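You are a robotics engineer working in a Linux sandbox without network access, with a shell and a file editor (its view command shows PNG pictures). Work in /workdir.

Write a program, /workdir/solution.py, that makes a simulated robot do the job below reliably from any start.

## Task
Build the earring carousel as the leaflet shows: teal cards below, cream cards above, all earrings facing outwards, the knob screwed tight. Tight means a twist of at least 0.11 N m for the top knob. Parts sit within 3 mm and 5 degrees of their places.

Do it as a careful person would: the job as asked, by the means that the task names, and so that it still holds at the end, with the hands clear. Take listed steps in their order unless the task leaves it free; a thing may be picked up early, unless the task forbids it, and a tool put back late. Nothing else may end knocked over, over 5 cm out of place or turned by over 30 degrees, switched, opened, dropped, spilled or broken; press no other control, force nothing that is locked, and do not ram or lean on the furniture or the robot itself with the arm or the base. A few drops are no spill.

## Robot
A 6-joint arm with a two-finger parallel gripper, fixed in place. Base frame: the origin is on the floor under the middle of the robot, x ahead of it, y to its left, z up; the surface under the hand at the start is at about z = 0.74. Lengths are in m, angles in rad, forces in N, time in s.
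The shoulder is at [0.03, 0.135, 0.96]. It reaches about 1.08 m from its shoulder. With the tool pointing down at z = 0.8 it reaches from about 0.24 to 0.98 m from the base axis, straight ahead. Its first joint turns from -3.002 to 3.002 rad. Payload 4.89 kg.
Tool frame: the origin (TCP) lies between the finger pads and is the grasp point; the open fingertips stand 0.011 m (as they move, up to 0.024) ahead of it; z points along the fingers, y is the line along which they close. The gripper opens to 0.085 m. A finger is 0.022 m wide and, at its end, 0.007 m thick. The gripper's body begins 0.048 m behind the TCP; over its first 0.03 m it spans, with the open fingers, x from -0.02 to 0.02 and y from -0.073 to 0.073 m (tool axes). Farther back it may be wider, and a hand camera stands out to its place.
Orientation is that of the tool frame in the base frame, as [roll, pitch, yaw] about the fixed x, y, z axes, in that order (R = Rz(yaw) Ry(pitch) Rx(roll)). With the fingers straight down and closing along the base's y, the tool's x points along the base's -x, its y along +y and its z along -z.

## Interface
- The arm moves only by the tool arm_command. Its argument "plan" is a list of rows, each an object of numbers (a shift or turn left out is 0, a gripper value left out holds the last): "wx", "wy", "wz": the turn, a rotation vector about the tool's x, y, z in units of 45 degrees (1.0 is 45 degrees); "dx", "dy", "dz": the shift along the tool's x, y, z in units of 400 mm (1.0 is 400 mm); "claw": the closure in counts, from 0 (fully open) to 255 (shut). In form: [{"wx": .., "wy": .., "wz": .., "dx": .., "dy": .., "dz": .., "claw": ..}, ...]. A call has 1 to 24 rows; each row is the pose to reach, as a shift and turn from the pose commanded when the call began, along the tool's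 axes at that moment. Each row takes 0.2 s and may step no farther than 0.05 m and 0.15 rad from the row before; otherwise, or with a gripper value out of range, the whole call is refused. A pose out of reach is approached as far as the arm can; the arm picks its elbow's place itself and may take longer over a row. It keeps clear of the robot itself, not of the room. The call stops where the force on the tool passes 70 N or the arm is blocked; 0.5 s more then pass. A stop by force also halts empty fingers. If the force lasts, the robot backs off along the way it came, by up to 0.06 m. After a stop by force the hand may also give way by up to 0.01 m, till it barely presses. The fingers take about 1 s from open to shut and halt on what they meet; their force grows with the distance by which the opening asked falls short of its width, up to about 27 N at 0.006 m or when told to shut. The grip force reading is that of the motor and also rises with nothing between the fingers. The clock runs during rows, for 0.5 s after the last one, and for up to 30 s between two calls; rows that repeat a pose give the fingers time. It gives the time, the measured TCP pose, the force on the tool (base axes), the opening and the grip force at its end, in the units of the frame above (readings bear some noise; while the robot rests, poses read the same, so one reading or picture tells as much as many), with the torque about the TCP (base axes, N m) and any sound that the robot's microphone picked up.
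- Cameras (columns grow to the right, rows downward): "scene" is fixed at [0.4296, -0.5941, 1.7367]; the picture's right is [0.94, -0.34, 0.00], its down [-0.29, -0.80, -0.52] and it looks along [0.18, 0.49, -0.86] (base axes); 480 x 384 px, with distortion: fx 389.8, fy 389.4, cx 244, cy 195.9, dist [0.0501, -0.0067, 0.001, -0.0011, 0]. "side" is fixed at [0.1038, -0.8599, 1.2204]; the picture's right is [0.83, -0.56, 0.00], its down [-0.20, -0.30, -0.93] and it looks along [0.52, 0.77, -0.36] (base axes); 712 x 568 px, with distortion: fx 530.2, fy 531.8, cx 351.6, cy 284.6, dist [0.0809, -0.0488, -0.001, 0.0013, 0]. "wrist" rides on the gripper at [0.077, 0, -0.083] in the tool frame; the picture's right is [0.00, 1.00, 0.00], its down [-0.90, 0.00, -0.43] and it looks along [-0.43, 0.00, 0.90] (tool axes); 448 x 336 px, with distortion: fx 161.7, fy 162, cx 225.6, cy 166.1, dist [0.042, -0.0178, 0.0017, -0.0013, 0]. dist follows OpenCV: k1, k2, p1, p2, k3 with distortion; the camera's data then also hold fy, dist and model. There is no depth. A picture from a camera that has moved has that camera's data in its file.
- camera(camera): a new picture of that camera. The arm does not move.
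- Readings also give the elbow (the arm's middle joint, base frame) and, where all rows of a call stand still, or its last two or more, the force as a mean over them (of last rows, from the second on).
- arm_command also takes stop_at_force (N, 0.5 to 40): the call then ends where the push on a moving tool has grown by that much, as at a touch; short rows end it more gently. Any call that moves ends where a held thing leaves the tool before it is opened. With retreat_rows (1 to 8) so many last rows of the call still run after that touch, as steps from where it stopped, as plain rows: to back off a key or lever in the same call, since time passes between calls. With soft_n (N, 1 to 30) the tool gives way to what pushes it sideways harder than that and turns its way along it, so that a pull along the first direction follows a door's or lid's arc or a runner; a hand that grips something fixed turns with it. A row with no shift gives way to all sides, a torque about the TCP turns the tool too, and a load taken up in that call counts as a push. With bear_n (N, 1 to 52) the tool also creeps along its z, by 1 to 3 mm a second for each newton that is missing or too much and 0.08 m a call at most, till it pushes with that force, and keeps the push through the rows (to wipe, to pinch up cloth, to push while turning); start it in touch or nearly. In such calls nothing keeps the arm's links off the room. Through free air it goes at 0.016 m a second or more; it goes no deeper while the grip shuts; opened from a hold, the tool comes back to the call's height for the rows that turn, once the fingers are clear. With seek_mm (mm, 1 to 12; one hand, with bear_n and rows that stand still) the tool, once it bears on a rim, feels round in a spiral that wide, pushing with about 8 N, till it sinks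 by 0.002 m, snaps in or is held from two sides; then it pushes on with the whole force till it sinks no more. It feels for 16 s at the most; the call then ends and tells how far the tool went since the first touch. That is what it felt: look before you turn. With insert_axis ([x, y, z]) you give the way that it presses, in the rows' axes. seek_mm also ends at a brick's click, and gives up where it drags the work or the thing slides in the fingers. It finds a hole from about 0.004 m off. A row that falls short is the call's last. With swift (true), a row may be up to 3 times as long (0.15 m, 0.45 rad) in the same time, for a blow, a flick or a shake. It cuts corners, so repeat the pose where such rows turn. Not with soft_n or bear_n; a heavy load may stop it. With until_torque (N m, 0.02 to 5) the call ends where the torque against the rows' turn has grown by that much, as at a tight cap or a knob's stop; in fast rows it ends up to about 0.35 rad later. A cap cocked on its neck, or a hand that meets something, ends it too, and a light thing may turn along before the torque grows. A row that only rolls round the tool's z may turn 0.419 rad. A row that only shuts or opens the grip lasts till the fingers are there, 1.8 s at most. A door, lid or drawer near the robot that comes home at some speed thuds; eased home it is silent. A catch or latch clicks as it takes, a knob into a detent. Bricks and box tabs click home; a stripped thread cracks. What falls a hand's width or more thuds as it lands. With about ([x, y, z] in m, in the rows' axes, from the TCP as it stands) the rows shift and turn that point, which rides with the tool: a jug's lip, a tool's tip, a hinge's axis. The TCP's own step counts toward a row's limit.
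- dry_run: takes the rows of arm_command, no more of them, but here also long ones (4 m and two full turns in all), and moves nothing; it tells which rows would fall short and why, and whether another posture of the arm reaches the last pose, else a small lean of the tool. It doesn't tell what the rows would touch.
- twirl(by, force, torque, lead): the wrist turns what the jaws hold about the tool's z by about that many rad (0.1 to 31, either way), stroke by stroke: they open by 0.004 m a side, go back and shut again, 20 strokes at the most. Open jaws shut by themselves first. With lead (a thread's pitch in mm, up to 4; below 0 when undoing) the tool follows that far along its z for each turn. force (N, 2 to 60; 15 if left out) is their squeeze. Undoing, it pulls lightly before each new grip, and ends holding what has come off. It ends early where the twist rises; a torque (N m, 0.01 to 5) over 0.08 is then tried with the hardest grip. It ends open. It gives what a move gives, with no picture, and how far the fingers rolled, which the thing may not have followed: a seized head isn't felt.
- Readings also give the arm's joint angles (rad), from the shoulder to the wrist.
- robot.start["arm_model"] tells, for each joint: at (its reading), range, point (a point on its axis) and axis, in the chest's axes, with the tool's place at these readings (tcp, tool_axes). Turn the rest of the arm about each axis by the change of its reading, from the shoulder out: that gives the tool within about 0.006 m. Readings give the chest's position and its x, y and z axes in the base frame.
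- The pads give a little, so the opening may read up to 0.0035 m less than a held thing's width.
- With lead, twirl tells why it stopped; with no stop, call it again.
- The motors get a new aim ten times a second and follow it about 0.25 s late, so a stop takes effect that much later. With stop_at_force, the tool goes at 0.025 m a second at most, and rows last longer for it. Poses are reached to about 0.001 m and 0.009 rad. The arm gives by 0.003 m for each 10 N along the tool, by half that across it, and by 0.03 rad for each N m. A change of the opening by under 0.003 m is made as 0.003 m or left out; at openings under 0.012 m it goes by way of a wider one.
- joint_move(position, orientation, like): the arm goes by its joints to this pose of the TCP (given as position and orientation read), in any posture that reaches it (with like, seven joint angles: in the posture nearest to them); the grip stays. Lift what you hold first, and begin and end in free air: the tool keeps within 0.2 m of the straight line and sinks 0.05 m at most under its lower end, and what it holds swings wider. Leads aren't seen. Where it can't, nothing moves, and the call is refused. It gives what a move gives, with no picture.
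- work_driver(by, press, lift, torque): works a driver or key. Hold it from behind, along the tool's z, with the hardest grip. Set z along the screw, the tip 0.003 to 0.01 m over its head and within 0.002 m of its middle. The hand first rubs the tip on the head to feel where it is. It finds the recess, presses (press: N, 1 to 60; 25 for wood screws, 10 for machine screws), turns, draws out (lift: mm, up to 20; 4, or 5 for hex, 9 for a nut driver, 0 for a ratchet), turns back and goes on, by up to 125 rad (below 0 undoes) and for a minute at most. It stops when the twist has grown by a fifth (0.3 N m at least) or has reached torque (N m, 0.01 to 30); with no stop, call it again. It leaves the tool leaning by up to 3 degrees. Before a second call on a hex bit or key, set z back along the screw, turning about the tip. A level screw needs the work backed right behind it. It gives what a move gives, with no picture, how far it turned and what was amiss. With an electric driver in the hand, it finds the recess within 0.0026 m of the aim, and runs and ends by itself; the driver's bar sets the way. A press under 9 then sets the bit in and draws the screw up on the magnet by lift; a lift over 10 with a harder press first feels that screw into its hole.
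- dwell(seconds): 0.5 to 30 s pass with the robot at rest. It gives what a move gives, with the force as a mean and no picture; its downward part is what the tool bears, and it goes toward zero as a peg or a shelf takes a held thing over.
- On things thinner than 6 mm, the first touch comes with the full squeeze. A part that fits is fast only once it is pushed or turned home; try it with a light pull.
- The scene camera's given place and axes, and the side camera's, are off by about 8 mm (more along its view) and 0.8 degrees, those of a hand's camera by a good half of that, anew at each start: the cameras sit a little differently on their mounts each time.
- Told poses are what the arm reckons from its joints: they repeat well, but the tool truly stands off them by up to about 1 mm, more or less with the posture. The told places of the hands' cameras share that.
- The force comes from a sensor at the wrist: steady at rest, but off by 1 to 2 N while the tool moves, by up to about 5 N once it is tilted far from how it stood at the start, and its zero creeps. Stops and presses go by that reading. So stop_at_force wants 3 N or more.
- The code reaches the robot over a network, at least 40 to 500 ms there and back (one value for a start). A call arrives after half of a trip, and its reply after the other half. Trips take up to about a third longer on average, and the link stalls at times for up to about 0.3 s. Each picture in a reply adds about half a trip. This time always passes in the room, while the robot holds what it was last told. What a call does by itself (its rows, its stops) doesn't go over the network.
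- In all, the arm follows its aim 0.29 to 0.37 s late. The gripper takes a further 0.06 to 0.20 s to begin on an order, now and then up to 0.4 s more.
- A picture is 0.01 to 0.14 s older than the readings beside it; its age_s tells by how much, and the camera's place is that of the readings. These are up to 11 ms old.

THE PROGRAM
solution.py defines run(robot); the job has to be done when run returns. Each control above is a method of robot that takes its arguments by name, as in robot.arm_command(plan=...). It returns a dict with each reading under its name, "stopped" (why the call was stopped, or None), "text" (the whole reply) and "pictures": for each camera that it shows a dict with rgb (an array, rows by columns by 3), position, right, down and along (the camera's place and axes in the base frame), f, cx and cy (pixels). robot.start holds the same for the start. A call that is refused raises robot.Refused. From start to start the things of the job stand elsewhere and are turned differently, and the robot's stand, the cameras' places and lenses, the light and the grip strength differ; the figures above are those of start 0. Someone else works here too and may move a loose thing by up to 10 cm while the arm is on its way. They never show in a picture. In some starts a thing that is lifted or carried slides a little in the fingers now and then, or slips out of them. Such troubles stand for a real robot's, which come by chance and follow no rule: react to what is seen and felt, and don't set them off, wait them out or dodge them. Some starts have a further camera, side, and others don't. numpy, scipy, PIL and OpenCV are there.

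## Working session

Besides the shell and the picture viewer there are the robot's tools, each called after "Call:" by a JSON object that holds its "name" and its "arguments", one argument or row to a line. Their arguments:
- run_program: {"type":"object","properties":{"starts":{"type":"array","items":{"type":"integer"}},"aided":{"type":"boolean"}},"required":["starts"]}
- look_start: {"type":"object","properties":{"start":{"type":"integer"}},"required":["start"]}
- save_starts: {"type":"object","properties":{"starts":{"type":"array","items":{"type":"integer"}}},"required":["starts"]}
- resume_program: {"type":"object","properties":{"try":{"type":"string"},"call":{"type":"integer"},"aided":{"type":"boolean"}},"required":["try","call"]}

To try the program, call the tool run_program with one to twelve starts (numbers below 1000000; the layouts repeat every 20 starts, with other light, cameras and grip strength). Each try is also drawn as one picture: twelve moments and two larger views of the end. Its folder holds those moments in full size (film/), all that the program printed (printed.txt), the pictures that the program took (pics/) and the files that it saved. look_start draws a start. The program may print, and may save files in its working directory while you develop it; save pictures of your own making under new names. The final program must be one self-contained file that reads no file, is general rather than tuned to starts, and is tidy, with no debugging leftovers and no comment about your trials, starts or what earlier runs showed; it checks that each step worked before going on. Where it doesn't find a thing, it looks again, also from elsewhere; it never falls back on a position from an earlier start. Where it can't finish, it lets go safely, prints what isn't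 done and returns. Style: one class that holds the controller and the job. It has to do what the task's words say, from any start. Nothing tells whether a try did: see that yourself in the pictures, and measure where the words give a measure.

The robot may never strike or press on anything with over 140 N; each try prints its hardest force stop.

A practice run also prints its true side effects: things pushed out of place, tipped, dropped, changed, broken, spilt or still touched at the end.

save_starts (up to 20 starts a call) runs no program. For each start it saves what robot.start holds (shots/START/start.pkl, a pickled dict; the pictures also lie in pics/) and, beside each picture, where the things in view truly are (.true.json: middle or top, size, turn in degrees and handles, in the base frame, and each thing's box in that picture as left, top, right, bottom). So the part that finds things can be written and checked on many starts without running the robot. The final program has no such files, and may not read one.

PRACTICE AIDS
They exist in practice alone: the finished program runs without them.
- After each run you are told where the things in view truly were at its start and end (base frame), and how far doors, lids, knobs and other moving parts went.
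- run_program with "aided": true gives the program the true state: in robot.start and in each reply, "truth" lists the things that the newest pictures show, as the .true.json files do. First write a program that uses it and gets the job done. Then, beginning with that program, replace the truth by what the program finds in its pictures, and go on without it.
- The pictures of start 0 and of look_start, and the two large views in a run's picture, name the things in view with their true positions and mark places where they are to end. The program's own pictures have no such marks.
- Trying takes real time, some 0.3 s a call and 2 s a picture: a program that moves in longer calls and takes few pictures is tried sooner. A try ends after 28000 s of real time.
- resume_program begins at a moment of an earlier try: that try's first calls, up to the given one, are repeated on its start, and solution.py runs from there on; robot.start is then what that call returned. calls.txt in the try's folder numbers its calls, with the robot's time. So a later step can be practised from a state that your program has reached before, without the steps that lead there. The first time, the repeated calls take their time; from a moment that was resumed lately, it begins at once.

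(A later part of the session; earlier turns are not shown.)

```bash
cd /workdir && cat src/d_see.py
```

```text
    # -------------------------------------------------------------------------------------------- seeing

    def snap(self):
        """A picture from the hand's camera. Things in whose place it shows bare table are marked as lost."""
        view = pinhole(self.robot.camera(camera="wrist")["pictures"]["wrist"])
        view.tool = self.tool()
        view.hand = hand_shape(round(np.clip(self.reading["width"], 0, FULL_OPENING) / MM))
        view.usable = view.valid & ~ndimage.binary_dilation(cover(view, view.hand, inverse(self.mount)), iterations=10)
        view.rgb *= self.gains
        view.table = bare_table(view.rgb, view.usable)
        if self.held:
            self.held.pose = view.tool @ self.in_hand
        for thing in self.things:
            if thing.base is None and thing is not self.held and apart(view.tool, thing.pose, 3) < 0.4 and not thing.lost:
                pixels = self.surface(view, thing)
                # Glare on brass can look like the table.
                most = 0.7 if thing.model.solids[0].material == "brass" else 0.25
                thing.lost = len(pixels) > 30 and pick_pixels(view.table, pixels).mean() > most
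        self.last_view = view
        return view

    def camera(self, view):
        return view.tool @ self.mount

    def in_the_way(self, view, thing):
        """The hand and the other things that may overlap a thing in a view, with their poses in the camera's frame."""
        into = inverse(self.camera(view))

        def cone(other):
            centre = apply(into @ other.pose, other.model.centre)
            return unit(centre), np.arcsin(min(other.model.extent / np.linalg.norm(centre), 1))

        axis, spread = cone(thing)
        return [(view.hand, inverse(self.mount))] + [
            (other.model, into @ other.pose) for other in self.things
            if other is not thing and not other.lost
            and np.arccos(min(cone(other)[0] @ axis, 1)) < cone(other)[1] + spread]

    def fit(self, group, views, spread, reaches, pivot=None):
        """Finds the motion of a rigid group of things that suits the views best, without making it.

        spread gives the plausible shift and turn along the pivot's axes. Returns the motion, and the numbers of
        edge points that confirm it and that should have.
        """
        if pivot is None:
            pivot = group[0].pose if leaning(group[0].pose) < 10 * DEG else shift(*middle(group[0]))
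        free = np.flatnonzero(spread)

        def motion(values):
            return pivot @ nudge(np.eye(6)[:, free] @ values) @ inverse(pivot)

        def placer(into, pose):
            return lambda values: into @ motion(values) @ pose

        sights = [(view, thing.model, placer(inverse(self.camera(view)), thing.pose), self.in_the_way(view, thing))
                  for view in views for thing in group]
        values, confirmed, expected = align(sights, np.asarray(spread)[free], reaches)
        return motion(values), confirmed, expected

    def surface(self, view, thing):
        return visible_surface(view, thing.model, inverse(self.camera(view)) @ thing.pose, self.in_the_way(view, thing))

    def colours(self, thing, views):
        """The colours that the views show where a thing is thought to be."""
        pixels = [(view, self.surface(view, thing)) for view in views]
        return np.vstack([np.zeros((0, 3))] + [colours_at(view, p[None])[0] for view, p in pixels if len(p)])

    def showing(self, view, thing):
        """How many edge points of a thing a view shows."""
        pose = inverse(self.camera(view)) @ thing.pose
        return sum(len(edge[0]) for edge in visible_edges(view, thing.model, pose, self.in_the_way(view, thing)))

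    def riders(self, thing):
        """A thing and all that stands in or on it."""
        return [thing] + [rider for other in self.things if other.base is thing for rider in self.riders(other)]

    def bearer(self, thing):
        """What stands on the table under a thing; the thing itself if it is loose."""
        return self.bearer(thing.base) if thing.base else thing

    def displace(self, thing, motion):
        for rider in self.riders(thing):
            rider.pose = motion @ rider.pose

    def measure(self, thing, views, spread=LOOSE, least=0.55):
        """Corrects a thing's pose from views. Returns whether they show it about where it was thought to be."""
        group = [thing] + [rider for rider in self.riders(thing)[1:] if "card" not in rider.name]
        motion, confirmed, expected = self.fit(group, views, spread, (6, 3, 2, 2))
        if confirmed < least * expected + 6:
            return False
        self.displace(thing, motion)
        return True

    def look_at(self, things, distance=0.22, shun=()):
        """Takes a picture from a clear pose that shows these things well, turned away from the views to shun."""
        focus = np.mean([apply(thing.pose, thing.model.solids[0].centre) for thing in things], axis=0)
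        obstacles = self.obstacles(self.held)
        options = []
        for yaw, tilt, scale in product(np.arange(0, 360, 30) * DEG, np.array([-20, 0, 25]) * DEG, (1, 1.3, 1.7)):
            camera = hand_at([0, 0, 0], yaw, tilt) @ self.mount @ turn(x=10 * DEG)
            pose = hand_at(focus - scale * distance * camera[:3, 2] - camera[:3, 3], yaw, tilt)
            if any(unit(focus - self.camera(view)[:3, 3]) @ camera[:3, 2] > 0.9 for view in shun):
                continue
            if self.can_reach(pose) and self.gaps(pose, FULL_OPENING, obstacles, loaded=True).min() > 0.9 * ROOM:
                view = SimpleNamespace(**{**vars(self.last_view), "tool": pose, "hand": hand_shape(85)})
                fronts = [unit(self.camera(view)[:3, 3] - focus) @ thing.pose[:3, 0]
                          for thing in things if "card" in thing.name and thing.base]
                worth = sum(np.log(self.showing(view, thing) + 1) for thing in things) / len(things)
                options.append((self.detour(pose) - worth - min(fronts, default=0), pose))
        if not options:
            raise RuntimeError(f"there is no clear view of the {things[0].name}")
        self.travel(min(options, key=lambda option: option[0])[1], None if self.held else FULL_OPENING)
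        return self.snap()

    # -------------------------------------------------------------------------------------------- finding the things

    def map_table(self, views, height=0.0, masks=None):
        """For each cell at a height over the table: in how many views it lies before bare table, and in any at all."""
        bare, seen = np.zeros(MAP_SIZE), np.zeros(MAP_SIZE)
        for view, mask in zip(views, masks or [view.table for view in views]):
            camera = self.camera(view)
            near = np.linalg.norm(MAP_POINTS - camera[:2, 3], axis=-1) < 1.3 * (camera[2, 3] - self.table - height)
            bare += near & onto_map(view, camera, mask, self.table + height)
            seen += near & onto_map(view, camera, view.usable, self.table + height)
        return bare, seen

    def sweep(self, offset=0.0):
        """Pictures from high above. Places that have turned out not to be over the table are left out."""
        stations = [hand_at([r * np.cos(b), r * np.sin(b), self.table + TALLEST + 0.07], b)
                    for r, step in ((0.46, 36), (0.8, 22)) for b in (np.arange(-4, 4) + offset) * step * DEG]
        stations = [self.within_reach(pose) for pose in stations if abs(heading(pose @ DOWN)) < 85 * DEG]
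        views = []
        while stations:
            pose = stations.pop(np.argmin([self.detour(station) for station in stations]))
            bare, seen = self.map_table(views)
            below = np.linalg.norm(MAP_POINTS - pose[:2, 3], axis=-1) < 0.12
            if np.mean(((bare > 0) | (seen == 0))[below]) > 0.3:
                self.travel(pose, None if self.held else FULL_OPENING)
                views.append(self.snap())
        return views

    def spot(self, thing, views):
        """The likeliest place on the table for a thing, as (score, pose). A laden foot is known by its large tier."""
        poses = [(rider, rider.pose) for rider in self.riders(thing)]
        shown = next((rider for rider, _ in poses if rider.name == "large tier"), thing)
        base = shown.model.solids[0]
        bare, seen = self.map_table(views, apply(inverse(thing.pose) @ shown.pose, base.centre)[2])
        taken = np.where(seen > 0, 1 - bare / np.maximum(seen, 1), 1) ** 2
        yaws = np.arange(0, np.pi, 4 * DEG) if thing.name == "rack" else [heading(thing.pose)]
        rest = [other for other in self.things if other.base is None and other is not thing and other is not self.held]

        def rate():
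            near = sorted(views, key=lambda view: -len(self.surface(view, shown)) / apart(view.tool, shown.pose, 3))[:4]
            self.displace(thing, self.fit([shown], near, LOOSE * [1, 1, 0, 0, 0, len(yaws) > 1], (4,))[0])
            colour = likeness(self.colours(shown, near), base.material)
            if colour < 0.2:
                return 0.0, thing.pose
            if "tier" in shown.name:
                self.scan_yaw(shown, near[:2])
            motion, confirmed, expected = self.fit([shown], near, LOOSE, (3, 2, 2))
            return colour * confirmed / (expected + 10), motion @ thing.pose

        found = [(0.0, thing.pose)]
        for point, yaw in footprint_peaks(taken, shown.model, yaws, 6):
            self.displace(thing, shift(*point, self.table) @ turn(z=yaw) @ inverse(thing.pose))
            if not any(overlap(thing, other) for other in rest):
                found.append(rate())
            for rider, pose in poses:
                rider.pose = pose
        return max(found, key=lambda entry: entry[0])

    def scan_yaw(self, tier, views):
        """Turns a tier's model to where its slots meet those in the views."""
        centre, trials = tier.pose, []
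        for angle in np.arange(-45, 45, 6) * DEG:
            tier.pose = centre @ turn(z=angle)
            trials.append((sum(self.fit([tier], [view], LOOSE / 3, (2, 2))[1] for view in views), angle))
        tier.pose = centre
        self.displace(tier, centre @ turn(z=max(trials)[1]) @ inverse(centre))

    def discover(self, names, views, least):
        """Adds the named things to the known ones, the plainest first. Adds views until all are found."""
        wanted = [make(name, np.eye(4)) for name in names]
        offsets = [0.5, 0.25]
        while wanted:
            spots = [self.spot(thing, views) for thing in wanted]
            best = np.argmax([score for score, _ in spots])
            if spots[best][0] > least:
                wanted[best].pose = spots[best][1]
                self.things.append(wanted.pop(best))
            elif offsets:
                views += self.sweep(offsets.pop(0))
            else:
                raise RuntimeError(f"the {wanted[0].name} is nowhere to be seen")

    def calibrate(self, views):
        """Finds the camera's true place on the hand, and the table's height, from many views of the known things."""
        def stand(k, values):
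            x, y, yaw = values[7 + 3 * k:10 + 3 * k]
            return shift(x, y, values[6]) @ self.things[k].pose @ turn(z=yaw)

        def placer(view, k):
            return lambda values: inverse(self.camera(view) @ nudge(values[:6])) @ stand(k, values)

        sights = [(view, thing.model, placer(view, k), self.in_the_way(view, thing))
                  for view in views for k, thing in enumerate(self.things) if apart(view.tool, thing.pose) < 0.45]
        spread = [5 * MM] * 3 + [0.6 * DEG] * 3 + [1 * MM] + [10 * MM, 10 * MM, 5 * DEG] * len(self.things)
        values, confirmed, expected = align(sights, spread, (5, 3, 2, 2))
        for k, thing in enumerate(self.things):
            thing.pose = stand(k, values)
        self.mount = self.mount @ nudge(values[:6])
        self.table += values[6]
        return confirmed / (expected + 1)

    def map_clutter(self, views):
        """Maps all else that stands on the table, as columns that reach as high as the views can't rule out."""
        bare, seen = self.map_table(views)
        regions = ndimage.label(bare > 0)[0]
        self.free_table = regions == 1 + np.bincount(regions.ravel())[1:].argmax()
        points = MAP_POINTS[self.free_table]
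        rim = cv2.convexHull(np.stack(cells_of(np.vstack([points, 1.1 * points]))[::-1], axis=-1).astype(np.int32))
        known = np.zeros(MAP_SIZE, bool)
        for thing in self.things:
            known[cells_of(apply(thing.pose, thing.model.skin))] = True
        unknown = (cv2.fillConvexPoly(np.zeros(MAP_SIZE, np.uint8), rim, 1) > 0) & (seen > 0) & (bare == 0)
        standing = unknown = ndimage.binary_opening(unknown & (ndimage.distance_transform_edt(~known) > 5), iterations=2)
        top = np.zeros(MAP_SIZE)
        for height in np.arange(0.02, TALLEST, 0.02):
            top[standing] = self.table + height
            standing = standing & (self.map_table(views, height)[0] == 0)
        self.clutter_top = ndimage.maximum_filter(top, 2 * int((ROOM + LINK_RADIUS / 2) / CELL) + 1)
        self.clutter_gap = -depth_within(unknown)
        self.map_edge(views)

    def map_edge(self, views):
        """Finds the table's edge that faces the robot: its middle, with x pointing off the table, and its length."""
        corners = cv2.boxPoints(cv2.minAreaRect(MAP_POINTS[self.free_table].astype(np.float32))).astype(float)
        middles = (corners + np.roll(corners, 1, axis=0)) / 2
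        outward = unit(middles - corners.mean(axis=0))
        side = np.argmin(outward @ corners.mean(axis=0))
        self.edge = shift(*middles[side], self.table) @ turn(z=np.arctan2(*outward[side, ::-1]))
        self.edge_length = np.linalg.norm(corners[side] - corners[side - 1])
        above = [view for view in views if (inverse(self.edge) @ self.camera(view))[0, 3] < 0]
        motion = self.fit([make("table edge", self.edge)], above, [6 * MM, 0, 0, 0, 0, 1 * DEG], (6, 3, 2))[0]
        self.edge = motion @ self.edge

    def read_rack(self, rack):
        """Adds the cards that stand in a rack, and tells their colours from a look at their faces."""
        if rack.pose[:2, 0] @ rack.pose[:2, 3] > 0:
            rack.pose = rack.pose @ turn(z=np.pi)
        cards = [make("teal card", rack.pose @ seat, rack) for seat in rack.model.seats]
        self.things += cards
        views = []
        while cards and len(views) < 3:
            views.append(self.look_at(cards, 0.26, views))
            self.measure(rack, views)
            for card in cards:
                colours = self.colours(card, views)
                score, colour = max((likeness(colours, colour), colour) for colour in ("teal", "cream"))
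                card.name = f"{colour} card" if score > 0.3 and len(colours) > 40 else "other card"
                card.model = SHAPES[card.name] if len(colours) > 40 else card.model
                card.face = self.face(card, views[-1])
            cards = [card for card in cards if len(self.colours(card, views)) <= 40]

    def survey(self):
        """Finds all the parts and whatever else is on the table, and calibrates the camera on the way."""
        self.things = []
        views = self.sweep()
        self.discover(["foot", "large tier", "small tier"], views, 0.15)
        self.calibrate(views)
        self.discover(["rack", "rack"], views, 0.5)
        self.map_clutter(views)
        close = []
        for _ in range(3):
            close.append(self.look_at([self.named("large tier")], 0.26, close))
        for tier in self.named("large tier"), self.named("small tier"):
            self.scan_yaw(tier, sorted(views + close, key=lambda view: -self.showing(view, tier))[:2])
        if self.calibrate(views + close) < 0.7:
            raise RuntimeError("the pictures do not agree with each other")
        self.discover(["ring", "spacer", "knob"], views, 0.3)
        self.map_clutter(views)
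        for rack in [thing for thing in self.things if thing.name == "rack"]:
            self.read_rack(rack)

    def named(self, name):
        return next(thing for thing in self.things if thing.name == name)

    def find_again(self, thing):
        """Finds a rack or the foot when it is not where it was: first nearby, then all over the table."""
        views, before = [], thing.pose
        for attempt in range(4):
            if attempt < 2:
                views += [self.look_at([thing], 0.36, views)]
            else:
                views += self.sweep(attempt / 4)
            score, pose = self.spot(thing, views)
            if score > 0.35:
                angle = wrap(heading(pose) - heading(before), np.pi) if thing.name == "rack" else 0.0
                self.displace(thing, shift(*(pose - before)[:3, 3]) @ before @ turn(z=angle) @ inverse(before))
                thing.lost = False
                for tier in [rider for rider in self.riders(thing) if "tier" in rider.name]:
                    views.append(self.look_at([tier], 0.24))
                    self.scan_yaw(tier, views[-1:])
                self.measure(thing, views[-2:], least=0.4)
                return
        raise RuntimeError(f"the {thing.name} is nowhere to be seen")

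    def weigh_pixels(self, view, thing):
        """Notes in a view how much each pixel speaks for or against a lost thing, and what may hide it there."""
        view.camera = self.camera(view)
        lines = sight_lines(view) @ view.camera[:3, :3].T

        def cells_at(height):
            return cells_of(view.camera[:3, 3] + lines * (height - view.camera[2, 3]) / np.minimum(lines[..., 2:], -1e-3))

        foreign = depth_within(self.table_top())[cells_at(self.table)] < 4 * MM
        for height in np.arange(self.table + 0.04, view.camera[2, 3], 0.04):
            foreign |= ((self.clutter_gap < 0) & (self.clutter_top > height))[cells_at(height)]
        rival = np.maximum(view.table, 0.85 * foreign)
        view.depth = np.full(view.valid.shape, np.inf)
        for other in self.things:
            if not other.lost and other is not self.held:
                depth = depth_image(view, other.model, inverse(view.camera) @ other.pose)
                material = other.model.solids[0].material
                alike = resemblance(view.rgb, material) if material else 0.8
                rival = np.maximum(rival, alike * ndimage.binary_dilation(np.isfinite(depth), iterations=2))
                view.depth = np.minimum(view.depth, depth)
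        view.evidence = (resemblance(view.rgb, thing.model.solids[0].material) - rival) * view.usable
        view.evidence[[0, -1]] = view.evidence[:, [0, -1]] = 0

    def free_seats(self, carrier, but=None):
        """The empty slots of a rack or tier."""
        cards = [rider for rider in self.riders(carrier)[1:] if rider is not but]
        return [seat for seat in carrier.model.seats if all(apart(card.pose, carrier.pose @ seat) > 20 * MM for card in cards)]

    def guesses(self, thing, views):
        """Poses that suit the views, as (pose, freedom, base): at rest on the table, in a slot, on the rod, anyhow."""
        model, random, foot = thing.model, np.random.default_rng(0), self.named("foot")
        eyes = np.vstack([np.tile(view.camera[:3, 3], (np.sum(view.evidence > 0.4), 1)) for view in views])
        lines = np.vstack([sight_lines(view)[view.evidence > 0.4] @ view.camera[:3, :3].T for view in views])
        if len(lines) < 10:
            return

        def seeds(heights):
            chosen = random.integers(len(lines), size=len(heights))
            return eyes[chosen] + lines[chosen] * ((heights - eyes[chosen, 2]) / np.minimum(lines[chosen, 2], -0.1))[:, None]

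        def breed(turns, centres, freedom):
            return best_silhouette(views, model, turns, centres, freedom, self.table), np.array(freedom)

        yaws = Rotation.from_rotvec(random.uniform(0, 2 * np.pi, (3000, 1)) * [0, 0, 1])
        for tip in [-QUARTER] if "card" in thing.name else [0] if "tier" in thing.name else [0, QUARTER]:
            height = apply(resting(model, turn(y=tip), [0, 0, self.table]), model.centre)[2]
            yield *breed(yaws * Rotation.from_rotvec([0, tip, 0]), seeds(np.full(3000, height)), [1, 1, 0, 0, 0, 1]), None
        yield *breed(Rotation.random(12000, 0), seeds(self.table + 0.22 * random.random(12000) ** 3), [1] * 6), None
        if "card" in thing.name:
            for carrier in self.things:
                for seat in self.free_seats(carrier, thing) if hasattr(carrier.model, "seats") else []:
                    yield carrier.pose @ seat, np.zeros(6), carrier
        else:
            heights = random.uniform(SEAT_HEIGHT[thing.name], foot.model.height, (3000, 1)) * [0, 0, 1]
            yield *breed(yaws, foot.pose[:3, 3] + model.centre + heights, [0, 0, 1, 0, 0, 1]), foot

    def search(self, thing, views):
        """Moves a lost thing's model to where it explains the views best. Returns how well its edges are confirmed."""
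        def worth(pose):
            turns, centres = Rotation.from_matrix(pose[None, :3, :3]), apply(pose, [thing.model.centre])
            return np.ravel(silhouette_worth(views, thing.model, turns, centres, self.table))

        best = 0.0, 0.0, thing.pose, None
        for pose, freedom, base in list(self.guesses(thing, views)):
            if worth(pose)[0] < max(0.2 * worth(pose)[1], 1e-4) or np.linalg.norm(pose[:3, 3] - self.shoulder) > 1.1:
                continue
            thing.pose = pose
            near = sorted(views, key=lambda view: -self.showing(view, thing))[:3]
            if "tier" in thing.name:
                self.scan_yaw(thing, near[:2])
            spread = np.where(freedom, [3 * MM] * 3 + [5 * DEG] * 3, [0.5 * MM] * 2 + [0, 0, 0, 0.5 * DEG])
            motion, confirmed, expected = self.fit([thing], near, spread, (4, 3, 2, 2), shift(*middle(thing)))
            share = confirmed / (expected + 5)
            merit = worth(motion @ thing.pose)[0] * (0.3 + share) * (0.85 if freedom.all() else 1)
            if merit > best[0]:
                best = merit, share, motion @ thing.pose, base
        thing.pose, thing.base = best[2:]
        return best[1]

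    def locate(self, thing):
        """Finds a loose part, however it has come to lie: first near where it was, then all over the table."""
        before, views, share = thing.pose, [], 0.0
        below = resting(thing.model, np.eye(4), [*middle(thing)[:2], self.table])
        for attempt in range(12):
            if share < 0.4:
                share, thing.pose, thing.base = 0.0, below, None
            if attempt in (4, 8) and not share:
                new = self.sweep(attempt / 16)
            else:
                new = [self.look_at([thing], (0.19 if share else 0.27) + thing.model.radius, views[-2:])]
            for view in new:
                self.weigh_pixels(view, thing)
            views += new
            aimed, share = middle(thing), self.search(thing, views)
            steady = attempt and len(new) == 1 and np.linalg.norm(middle(thing) - aimed) < 40 * MM
            if steady and share > max(0.72 - 0.04 * attempt, 0.4):
                thing.lost = False
                self.orient(thing, views[-2:], before)
                return
        thing.pose, thing.base = below, None
        raise RuntimeError(f"the {thing.name} is nowhere to be seen")

    def face(self, card, view):
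        """The front of a card as a view shows it: log colours against its ground colour, nan where it is not seen."""
        pose = inverse(self.camera(view)) @ card.pose
        eye = inverse(pose)[:3, 3]
        points = np.array(list(product([1], np.arange(-23, 24, 2), np.arange(3, 66, 2)))) * MM
        pixels = project(view, apply(pose, points))
        seen = pick_pixels(view.valid, pixels) & unhidden(points, eye, pose, self.in_the_way(view, card), 2 * MM)
        if seen.sum() < 100 or unit(eye - card.model.centre)[0] < 0.25:
            return np.full((24, 32, 3), np.nan)
        colours = np.log(np.maximum(colours_at(view, pixels[None])[0], 0) + 10)
        return np.where(seen[:, None], colours - np.median(colours[seen], axis=0), np.nan).reshape(24, 32, 3)

    def orient(self, thing, views, before):
        """Settles which end of a part is its top and which side of a card its front, where the outline can't tell."""
        if "tier" in thing.name:
            return
        poses, merits = [thing.pose @ half for half in turned_over(thing.model)], []
        for thing.pose in poses:
            if "card" in thing.name:
                faces = [face for face in (self.face(thing, view) for view in views) if np.isfinite(face).any()]
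                merit = max((correlation(face, thing.face) - 0.35 for face in faces), default=0.0)
                merits.append(merit - 0.02 * np.linalg.norm(step_between(before, thing.pose)[3:]))
            else:
                merits.append(0.01 * thing.pose[2, 2] + (thing.name == "knob") * self.hole_shows(thing, views))
        thing.pose = poses[np.argmax(merits)]

    def hole_shows(self, knob, views):
        """Above zero if the views show the knob's hole where it should be, or no hole on its top."""
        total = 0.0
        for view, (height, sign) in product(views, [(0.0, -1), (knob.model.height, 1)]):
            pose = inverse(self.camera(view)) @ knob.pose @ shift(z=height)
            if sign * unit(inverse(pose)[:3, 3])[2] > 0.25:
                rings = [cylinder(radius, 0, 0) for radius in (1, 8)]
                inner, outer = (np.median(colours_at(view, project(view, apply(pose, ring))[None])) for ring in rings)
                total += sign * (inner / outer - 0.75)
        return total

    def find_lost(self):
        for thing in sorted(self.things, key=lambda thing: -thing.model.extent):
            if thing.lost:
                self.find_again(thing) if thing.name in ("foot", "rack") else self.locate(thing)
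```

```bash
cd /workdir && cat src/e_job.py
```

```text
    # -------------------------------------------------------------------------------------------- handling

    def grips(self, thing):
        """Ways to hold a thing, as (tool pose in its frame, lean). Its axis runs through the ends of the pads."""
        model, card = thing.model, "card" in thing.name
        hand = hand_shape(round((model.width + SPARE) / MM))
        points, own = np.vstack([hand.fingers, hand.body]), cKDTree(model.skin)
        frame, hold, least, yaws, tilts = np.eye(4), model.hold, 0.0, [-QUARTER, QUARTER] if card else YAWS, TILTS
        if not card and leaning(thing.pose) > 40 * DEG:
            # A part that has tipped over is taken across its waist, from just above what it lies on.
            waist, ground = apply(thing.pose, [0, 0, model.waist]), apply(thing.pose, model.skin)[:, 2].min()
            frame = inverse(thing.pose) @ shift(*waist[:2], ground) @ turn(z=np.arctan2(*thing.pose[1::-1, 2]))
            hold, least, tilts = 2 * MM, waist[2] - ground, WIDE_TILTS
            yaws = YAWS if leaning(thing.pose) > 175 * DEG else [0, np.pi]
        for yaw, tilt in product(yaws, tilts):
            height = max(hold + 12 * MM * np.cos(tilt) + 11 * MM * abs(np.sin(tilt)), least)
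            grip = frame @ hand_at([0, 0, height], yaw, tilt) @ shift(z=12 * MM - fingertip(model.width))
            if own.query(apply(grip, points), distance_upper_bound=ROOM)[0].min() > 4 * MM:
                yield grip, tilt

    def approach(self, thing, distance):
        """The shift from a grip on a thing to where the hand comes from: above, but for a card along its plane."""
        return shift(*distance * thing.pose[:3, 2]) if "card" in thing.name else shift(z=distance)

    def choose_grip(self, thing, goals, liking, leeway=0.0):
        """The easiest grip with which a thing can be taken and brought to one of the goals: cost, grip, goal's index."""
        obstacles, efforts = self.obstacles(thing), {}

        def effort(pose, opening):
            key = tuple(pose[:3].round(3).ravel())
            if key not in efforts:
                free = self.can_reach(shift(z=HOVER) @ pose)
                efforts[key] = self.effort(pose, opening, obstacles, leeway) if free else np.inf
            return efforts[key]

        best = np.inf, None, None
        for grip, tilt in self.grips(thing):
            cost, start = liking(tilt), thing.pose @ grip
            if cost < best[0]:
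                cost += effort(start, self.opening_for(thing)) + self.detour(start)
            if cost < best[0] and leaning(thing.pose) > 10 * DEG:
                cost += effort(self.approach(thing, HOVER) @ start, self.opening_for(thing))
            for index, goal in enumerate(goals if cost < best[0] else []):
                end = goal @ grip
                if abs(end[2, 1]) < 0.2 and end[2, 2] < -0.3:
                    total = cost + effort(end, self.opening_for(thing, True)) + 3 * max(end[2, 2] + 0.65, 0)
                    total += 0.06 * abs(self.polar(end)[3] - self.polar(start)[3])
                    if total < best[0]:
                        best = total, grip, index
        return best

    def opening_for(self, thing, placing=False):
        """How wide the fingers are before a grip, or after it. Round a card in a tier there is little room."""
        narrow = "card" in thing.name and (placing or thing.base and "tier" in thing.base.name)
        return 13 * MM if narrow else thing.model.width + SPARE

    def grasp(self, thing, grip):
        """Closes the fingers on a thing. One that stands upright is measured on the way down."""
        if grip is None:
            raise RuntimeError(f"there is no clear way to take the {thing.name}")
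        views, card = [], "card" in thing.name
        standing = thing.base is not None if card else leaning(thing.pose) < 3 * DEG
        for height in (3.5 * HOVER, HOVER) if standing and not card else (HOVER,):
            self.travel(self.within_reach(self.approach(thing, height) @ thing.pose @ grip), self.opening_for(thing))
            if standing:
                views.append(self.snap())
                measured = self.bearer(thing)
                measured.lost |= not self.measure(measured, views, LOOSE / 10 if thing.base else LOOSE, 0.4)
            for other in self.things:
                if other.lost:
                    raise RuntimeError(f"the {other.name} is not where it was")
        self.glide(self.approach(thing, HOVER - 8 * MM) @ thing.pose @ grip)
        arrived = self.glide(thing.pose @ grip, 5 * MM, stop_at_force=6)
        if arrived:
            self.set_opening(0.0)
        if not (arrived and self.gripping(thing)):
            thing.lost = True
            self.set_opening(self.opening_for(thing))
            self.glide(self.approach(thing, HOVER) @ self.aim)
            raise RuntimeError(f"the fingers did not close on the {thing.name}")

    def pick(self, thing, grip):
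        """Takes a thing and lifts it clear."""
        self.grasp(thing, grip)
        source, base = thing.pose, thing.base
        self.held, self.in_hand, thing.base = thing, centred(inverse(self.tool()) @ source), None
        self.rise(SLOT_DEPTH + thing.model.sag + 5 * MM if "card" in thing.name else HOVER, 8 * MM)
        if "card" not in thing.name and leaning(source) < 3 * DEG:
            self.check_hold(self.snap())
            if self.held_height(source) < HOVER - 6 * MM and base is None:
                self.set_down(source)
                raise RuntimeError(f"the {thing.name} slid in the fingers")

    def check_hold(self, view):
        """Measures how an upright held part sits between the pads, in case it has slid or turned."""
        thing, start = self.held, self.held.pose
        across = start[:3, :3].T @ view.tool[:3, 1]
        contact = shift(z=(thing.model.hold + thing.model.height) / 2) @ turn(z=np.arctan2(-across[0], across[1]))
        before = self.fit([thing], [view], np.zeros(6), (2,))[1]
        best = before + 2, start
        for sag in np.arange(0, min(thing.model.height - thing.model.hold, 30 * MM), 6 * MM):
            thing.pose = shift(z=-sag) @ start
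            motion, confirmed, expected = self.fit([thing], [view], SLIDE, (6, 3, 2, 2), start @ contact)
            if confirmed > max(0.4 * expected, best[0]):
                best = confirmed, motion @ thing.pose
            if confirmed > 0.85 * expected:
                break
        # A small change in height is more likely an error of sight than a slide.
        rise = best[1][2, 3] - start[2, 3]
        thing.pose = shift(z=-rise * (rise > -1.5 * MM)) @ best[1]
        self.in_hand = inverse(view.tool) @ thing.pose

    def holding_at(self, pose, height=0.0):
        """The tool's pose that puts the held thing at a height above a pose."""
        return shift(z=height) @ pose @ inverse(self.in_hand)

    def held_height(self, pose):
        return (self.tool() @ self.in_hand)[2, 3] - pose[2, 3]

    def let_go(self, pose, base):
        thing, self.held = self.held, None
        thing.pose, thing.base = pose, base
        self.set_opening(self.opening_for(thing, True))
        self.rise(HOVER)

    def free_spots(self, thing):
        """Roomy points on the bare table in easy reach, the best first. Being near the thing counts a little."""
        points, room = MAP_POINTS[::10, ::10].reshape(-1, 2), self.room(thing)[::10, ::10].ravel()
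        merit = (np.minimum(room, 0.15) - 0.3 * np.abs(np.linalg.norm(points - self.shoulder[:2], axis=1) - 0.55)
                 - 0.1 * np.linalg.norm(points - thing.pose[:2, 3], axis=1))
        return [[*point, self.table] for point in points[np.argsort(-merit)[:30:10]]]

    def set_down(self, pose):
        """Lowers the held thing to a pose until it or the fingers touch, and lets go."""
        if apart(self.aim, self.holding_at(pose)) > 3 * MM or abs(leaning(self.aim) - leaning(self.holding_at(pose))) > 3 * DEG:
            self.travel(self.holding_at(pose, self.held.model.sag + 12 * MM))
        self.glide(self.holding_at(pose, -2 * MM), 3 * MM, stop_at_force=4)
        self.let_go(pose, None)

    def hover_over(self, carrier, seat, height):
        """Brings the held thing over its seat and measures both afresh. Returns the seat's pose as seen from there."""
        for attempt in range(3):
            self.travel(self.holding_at(carrier.pose @ seat, height))
            view = self.snap()
            if "card" not in self.held.name:
                self.check_hold(view)
            centre = carrier.pose[:3, 3]
            if self.measure(carrier, [view], LOOSE / 10, 0.27):
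                goal = carrier.pose @ seat
                self.displace(carrier, shift(*centre - carrier.pose[:3, 3]))
                return goal
            self.find_again(self.bearer(carrier))
        raise RuntimeError(f"the {carrier.name} can't be made out")

    def enter(self, carrier, seat, rim, depth, offsets, force):
        """Lowers the held thing until it is so deep past a rim, whose height over the seat is given.

        Where it lands on the rim, it is measured again and tried a little aside. Returns where it is heading.
        """
        landings, hover = {}, rim + self.held.model.sag + 5 * MM
        for offset in offsets:
            if landings and min(landings.values()) < max(landings.values()) - depth:
                offset = min(landings, key=landings.get)
            goal = self.hover_over(carrier, seat, hover) @ shift(*np.multiply(offset, MM))
            if self.glide(self.holding_at(goal, rim + 3 * MM), 4 * MM, stop_at_force=force + 2):
                self.glide(self.holding_at(goal, rim - depth - 4 * MM), 1.6 * MM, stop_at_force=force)
            height = self.tool()[2, 3]
            if height < max([self.holding_at(goal, rim)[2, 3], *landings.values()]) - depth:
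                return goal
            landings[offset] = height
            self.rise(hover - self.held_height(goal))
        raise RuntimeError(f"the {self.held.name} does not go in")

    def slot_in(self, carrier, seat):
        """Puts the held card into a slot of a rack or tier."""
        goal = self.enter(carrier, seat, SLOT_DEPTH, 5 * MM, CARD_OFFSETS, 3)
        self.glide(self.holding_at(goal, 0.5 * MM), 2 * MM, stop_at_force=5)
        self.let_go(carrier.pose @ seat, carrier)

    # -------------------------------------------------------------------------------------------- things that lie awkwardly

    def move_part(self, thing, leeway):
        """Puts a part on an open place, as nearly upright as one grip allows. Returns whether a grip was found."""
        for tip in (0, QUARTER) if leaning(thing.pose) > 40 * DEG and "tier" not in thing.name else (0,):
            rolls = YAWS + np.arctan2(*thing.pose[2, 1::-1]) if tip else [0, ]
            goals = [resting(thing.model, turn(z=yaw) @ turn(y=tip) @ turn(z=roll), spot)
                     for spot in self.free_spots(thing) for yaw in YAWS[::2] for roll in rolls]
            if thing.name in ("ring", "spacer"):
                goals += [goal @ turned_over(thing.model)[1] for goal in goals]
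            _, grip, index = self.choose_grip(thing, [shift(z=10 * MM) @ goal for goal in goals], lambda tilt: 0.0, leeway)
            if grip is not None:
                upright = leaning(thing.pose) < 3 * DEG
                self.pick(thing, grip)
                self.set_down(goals[index])
                thing.lost = not upright
                return True
        return False

    def rack_seats(self, card):
        """The empty slots of both racks as (rack, seat), with the card facing either way."""
        return [(rack, seat @ turn(z=yaw)) for rack in self.things if rack.name == "rack"
                for seat in self.free_seats(rack, card) for yaw in (0, np.pi)]

    def move_card(self, card, leeway):
        """Stands a card in a rack. Returns whether a grip was found."""
        seats = [(rack, seat) for rack, seat in self.rack_seats(card) if apart(card.pose, rack.pose @ seat) > 20 * MM]
        _, grip, index = self.choose_grip(card, [rack.pose @ seat for rack, seat in seats], abs, leeway)
        if grip is not None:
            self.pick(card, grip)
            self.slot_in(*seats[index])
        return grip is not None

    def lay_flat(self):
        """Lays the held card on the open table, face up, by leaning it back on its lower edge."""
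        card = self.held
        goals = [resting(card.model, turn(z=yaw) @ turn(y=-35 * DEG), spot) for spot in self.free_spots(card) for yaw in YAWS]
        obstacles = self.obstacles(card)
        self.set_down(min(goals, key=lambda goal: self.effort(self.holding_at(goal), 30 * MM, obstacles)
                          + self.detour(self.holding_at(goal))))
        card.lost = True

    def drag(self, card, motions, spots):
        """Presses the shut fingers on a spot of a card and takes it through as many motions as there is room for.

        Returns whether any spot served.
        """
        obstacles, best = self.obstacles(card), (np.inf, [])
        for tilt, spot, yaw in product(TILTS[[0, 3, 4]], spots, YAWS + np.arctan2(*card.pose[1::-1, 2])):
            start = hand_at(apply(card.pose, spot) + [0, 0, MM], yaw, tilt) @ shift(np.sign(tilt) * 11 * MM, 0, -fingertip(0))
            path = [motion @ start for motion in motions]
            cost = 30 * np.linalg.norm(spot - spots[0]) + 4 * abs(tilt) + self.detour(start)
            if cost - len(path) / 2 < best[0] and self.can_reach(shift(z=HOVER) @ start):
                efforts = list(takewhile(np.isfinite, (self.effort(pose, 0.0, obstacles, 20 * MM) for pose in path[::3])))
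                path = path[:3 * len(efforts)]
                if len(path) >= min(5, len(motions)):
                    best = min(best, (cost + np.mean(efforts) - len(path) / 2, path), key=lambda option: option[0])
        path = best[1]
        if path:
            self.travel(shift(z=HOVER / 2) @ path[0], 0.0)
            self.glide(shift(z=self.table - apply(path[0], hand_shape(0).fingers)[:, 2].min()) @ path[0], 3 * MM, stop_at_force=3)
            level = shift(z=self.aim[2, 3] - path[0][2, 3] - PRESS_DEPTH)
            self.drive([level @ path[0]] * 2, stop_at_force=20)
            self.drive([level @ pose for pose in path], stop_at_force=12)
            card.pose = self.aim @ inverse(level @ path[0]) @ card.pose
            self.rise(HOVER, 8 * MM)
        return bool(path)

    def shove(self, card, points, spots):
        """Slides a card along a level path."""
        lengths = lengths_along(points)
        places = resample(points, lengths, np.linspace(0, lengths[-1], int(lengths[-1] / (4 * MM)) + 2))[:72]
        return self.drag(card, [shift(*place - places[0]) for place in places], spots)

    def swivel(self, card, angle, spots):
        """Turns a flat card. It is kept sliding in small circles, so that it takes little twist."""
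        centre, angles = middle(card), np.linspace(0, angle, int(abs(angle) / 0.03) + 5)
        circling = [10 * MM * np.array([np.cos(0.4 * k) - 1, np.sin(0.4 * k), 0]) for k in range(len(angles))]
        return self.drag(card, [shift(*centre + aside) @ turn(z=a) @ shift(*-centre) for a, aside in zip(angles, circling)], spots)

    def overhang(self, card, goals, liking):
        """The best pose for a flat card with its top over the table's edge, to be taken to one of the goals from."""
        def cost(pose):
            card.pose = pose
            return self.choose_grip(card, goals, liking)[0]

        tipped = turn(y=QUARTER) @ turn(z=np.pi * (card.pose[2, 0] > 0))
        lying = resting(card.model, tipped, [OVERHANG - card.model.height / 2, 0, MM])
        start, room, best = card.pose, self.room(card), (np.inf, None)
        places = [self.edge @ shift(y=y) for y in np.arange(0.075, self.edge_length - 0.07, 0.05) - self.edge_length / 2]
        for place in sorted(places, key=lambda place: apart(place, start)):
            total = 2 * apart(place, start) if room[cells_of(apply(place, [-0.085, 0, 0]))] > 0.06 else np.inf
            for skew in -8 * DEG, 8 * DEG:
                total += cost(place @ turn(z=skew) @ lying) / 2 if total < best[0] else np.inf
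            best = min(best, (total, place @ lying), key=lambda option: option[0])
        card.pose = start
        return best[1]

    def slide_card(self, card, goals, liking):
        """Slides a card that can't be gripped: into the open, up to the table's edge, and at last part way over it."""
        spots = [np.array([0, y, z]) * MM for y in (0, -16, 16) for z in (20, 34, 46, 9, 59)]
        if abs(card.pose[2, 0]) < 0.98 or middle(card)[2] > self.table + 6 * MM:
            spots.sort(key=lambda spot: apply(card.pose, spot)[2])
            card.lost = True
            return self.shove(card, self.route(card, middle(card), self.free_spots(card)[0])[:8], spots)
        goal = self.overhang(card, goals, liking)
        if goal is None:
            goals = [rack.pose @ seat for rack, seat in self.rack_seats(card)]
            goal = self.overhang(card, goals, liking)
        for _ in range(12 if goal is not None else 0):
            end = apply(goal, card.model.centre)
            angle = wrap(np.arctan2(*goal[1::-1, 2]) - np.arctan2(*card.pose[1::-1, 2]))
            if np.linalg.norm(end - middle(card)) > RUN_UP + 25 * MM:
                moved = self.shove(card, self.route(card, middle(card), end - RUN_UP * self.edge[:3, 0]), spots)
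            elif abs(angle) > 7 * DEG:
                moved = self.swivel(card, angle, spots)
            else:
                moved = self.shove(card, np.array([middle(card), end])[:, :2], spots[:1])
            if not moved:
                break
            card.lost = not self.measure(card, [self.look_at([card], 0.2)])
            self.find_lost()
            if self.choose_grip(card, goals, liking)[1] is not None:
                return True
        return False

    def fetch(self, thing, carrier, seats, liking):
        """Picks a thing up for one of a carrier's seats and returns that seat. Where no grip serves, moves it first."""
        for _ in range(8):
            self.find_lost()
            goals, card = [carrier.pose @ seat for seat in seats], "card" in thing.name
            for leeway in 0.0, 30 * MM:
                if card or leaning(thing.pose) < 3 * DEG:
                    _, grip, index = self.choose_grip(thing, goals, liking, leeway)
                    if grip is not None:
                        self.pick(thing, grip)
                        return seats[index]
                if self.move_card(thing, leeway) if card else self.move_part(thing, leeway):
                    break
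            else:
                if not (card and thing.base is None and self.slide_card(thing, goals, liking)):
                    break
        raise RuntimeError(f"there is no clear way to take the {thing.name}")

    def recover(self):
        """Empties the hand and brings it into free air after a setback."""
        thing = self.held
        if thing and self.gripping(thing):
            foot = self.named("foot")
            threaded = apart(self.aim @ self.in_hand, foot.pose) < 15 * MM
            self.rise(max(SLOT_DEPTH, threaded * (foot.model.height + HOVER - self.held_height(foot.pose))), 8 * MM)
            if "card" in thing.name:
                self.lay_flat()
            else:
                self.set_down(shift(*self.free_spots(thing)[0]) @ turn(z=heading(self.aim @ self.in_hand)))
                thing.lost = True
        else:
            if thing:
                self.held, thing.pose, thing.lost = None, self.aim @ self.in_hand, True
            self.set_opening(min(self.reading["width"] + SPARE, FULL_OPENING))
            self.rise(HOVER)

    # -------------------------------------------------------------------------------------------- the job

    def check_seated(self, thing):
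        """Looks at a part that should be in its place. If it is not seen there, it counts as lost."""
        views = []
        for _ in range(3):
            views.append(self.look_at([thing], 0.2 + 0.8 * thing.model.radius, views))
            self.measure(self.bearer(thing), views[-1:])
            if "tier" in thing.name:
                self.measure(thing, views[-1:], LOOSE * [0.03, 0.03, 0, 0, 0, 1])
            spread = SLACK if "card" in thing.name else [0.3 * MM, 0.3 * MM, 5 * MM, 0, 0, 0]
            motion, confirmed, expected = self.fit([thing], views[-1:], spread, (6, 3, 2, 2))
            off = step_between(thing.pose, motion @ thing.pose)
            if confirmed > 0.4 * expected + 4 and np.linalg.norm(off[:3]) < 3 * MM and np.linalg.norm(off[3:]) < 5 * DEG:
                return views[-1]
        thing.lost = True
        raise RuntimeError(f"the {thing.name} is not seen in its place")

    def stack(self, name):
        """Threads a part onto the rod and lowers it all the way. The tiers' pockets are set parallel."""
        self.find_lost()
        thing, foot = self.named(name), self.named("foot")
        yaws = YAWS
        if name == "small tier":
            yaws = heading(self.named("large tier").pose) - heading(foot.pose) + QUARTER * np.arange(4)
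        seats = [shift(z=SEAT_HEIGHT[name]) @ turn(z=yaw) for yaw in yaws]
        off = min((step_between(foot.pose @ seat, thing.pose) for seat in seats), key=lambda step: abs(step[5]))
        if thing.base is foot and abs(off[2]) < 2 * MM and (name != "small tier" or abs(off[5]) < 2 * DEG):
            thing.pose = foot.pose @ shift(z=SEAT_HEIGHT[name]) @ turn(z=heading(thing.pose) - heading(foot.pose))
        else:
            seat = self.fetch(thing, foot, seats, lambda tilt: 0.5 * abs(tilt - 5 * DEG))
            goal = self.enter(foot, seat, foot.model.height - SEAT_HEIGHT[name], STUD_LENGTH + 4 * MM, ROUND_OFFSETS, 8)
            for _ in range(3):
                self.glide(self.holding_at(goal, -1 * MM), 10 * MM, stop_at_force=10)
                if self.held_height(goal) < 2.5 * MM:
                    break
            self.let_go(foot.pose @ seat, foot)
        self.check_seated(thing)

    def screw_knob(self):
        """Sets the knob on the stud and turns it tight."""
        def straight(tilt):
            return np.inf if tilt else 0.0

        self.find_lost()
        knob, foot = self.named("knob"), self.named("foot")
        seats = [shift(z=SEAT_HEIGHT["knob"]) @ turn(z=yaw) for yaw in YAWS]
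        if knob.base is foot and leaning(knob.pose) < 3 * DEG:
            self.grasp(knob, self.choose_grip(knob, [knob.pose], straight)[1])
        else:
            self.enter(foot, self.fetch(knob, foot, seats, straight), foot.model.height - SEAT_HEIGHT["knob"], 4 * MM,
                       ROUND_OFFSETS, 4)
        self.held, knob.pose, knob.base = None, foot.pose @ seats[0], foot
        stops = 0
        for _ in range(8):
            self.reading = self.robot.twirl(by=25, force=15, torque=TIGHT, lead=1.0)
            self.aim, self.opening = self.tool(), self.reading["width"]
            stops += "torque asked" in (self.reading["stopped"] or "")
            if stops == 2:
                break
        else:
            knob.lost = True
            raise RuntimeError("the knob does not get tight")
        self.rise(HOVER)
        self.check_seated(knob)

    def read_card(self, card):
        """Looks at the front of a card in a slot. Returns whether it stands on its feet rather than on its head."""
        sides = []
        for card.pose in card.pose, card.pose @ turn(z=np.pi):
            face = self.face(card, self.check_seated(card))
            sides.append((pattern(face), card.pose, face))
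            if pattern(face) > PRINTED:
                break
        _, card.pose, face = max(sides, key=lambda side: side[0])
        if correlation(face[::-1, ::-1], card.face) > max(correlation(face, card.face) + 0.1, 0.3):
            return False
        card.face = face if card.base.name == "rack" else card.face
        return True

    def hang_card(self, colour, tier_name):
        """Moves one card of a colour into a free pocket of a tier, earrings outwards."""
        def hanging():
            return card.base is tier and card.pose[:2, 0] @ (card.pose - tier.pose)[:2, 3] > 0

        self.find_lost()
        tier = self.named(tier_name)
        cards = [thing for thing in self.things if thing.name == f"{colour} card" and not thing.done]
        if not cards:
            raise RuntimeError(f"no {colour} card is left")
        card = max(cards, key=lambda card: (card.base is None or card.base.name != "rack", np.hypot(*card.pose[:2, 3])))
        for _ in range(4):
            if card.base and not self.read_card(card):
                self.pick(card, self.choose_grip(card, [card.pose], abs, 30 * MM)[1])
                self.lay_flat()
            elif hanging():
                card.done = True
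                return
            self.slot_in(tier, self.fetch(card, tier, self.free_seats(tier, card), lambda tilt: abs(tilt - 30 * DEG) / 2))
        raise RuntimeError(f"the {colour} card does not hang right")

    def build(self):
        steps = [("finding the parts", self.survey),
                 ("the ring", lambda: self.stack("ring")),
                 ("the large tier", lambda: self.stack("large tier")),
                 *[(f"teal card {k + 1}", lambda: self.hang_card("teal", "large tier")) for k in range(4)],
                 ("the spacer", lambda: self.stack("spacer")),
                 ("the small tier", lambda: self.stack("small tier")),
                 ("the knob", self.screw_knob),
                 *[(f"cream card {k + 1}", lambda: self.hang_card("cream", "small tier")) for k in range(4)]]
        while steps and self.persist(*steps[0]):
            steps.pop(0)
        self.persist("clearing the hand", self.recover)
        print("Not done: " + ", ".join(name for name, _ in steps) if steps else "The carousel is built.")

    def persist(self, name, step):
        """Tries a step until it has worked, recovering from each setback. Returns whether it has."""
        for attempt in range(ATTEMPTS):
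            try:
                if attempt:
                    self.recover()
                step()
                return True
            except (RuntimeError, self.robot.Refused) as trouble:
                print(f"Setback at {name}: {trouble}.")
        return False


def run(robot):
    CarouselBuilder(robot).build()
```

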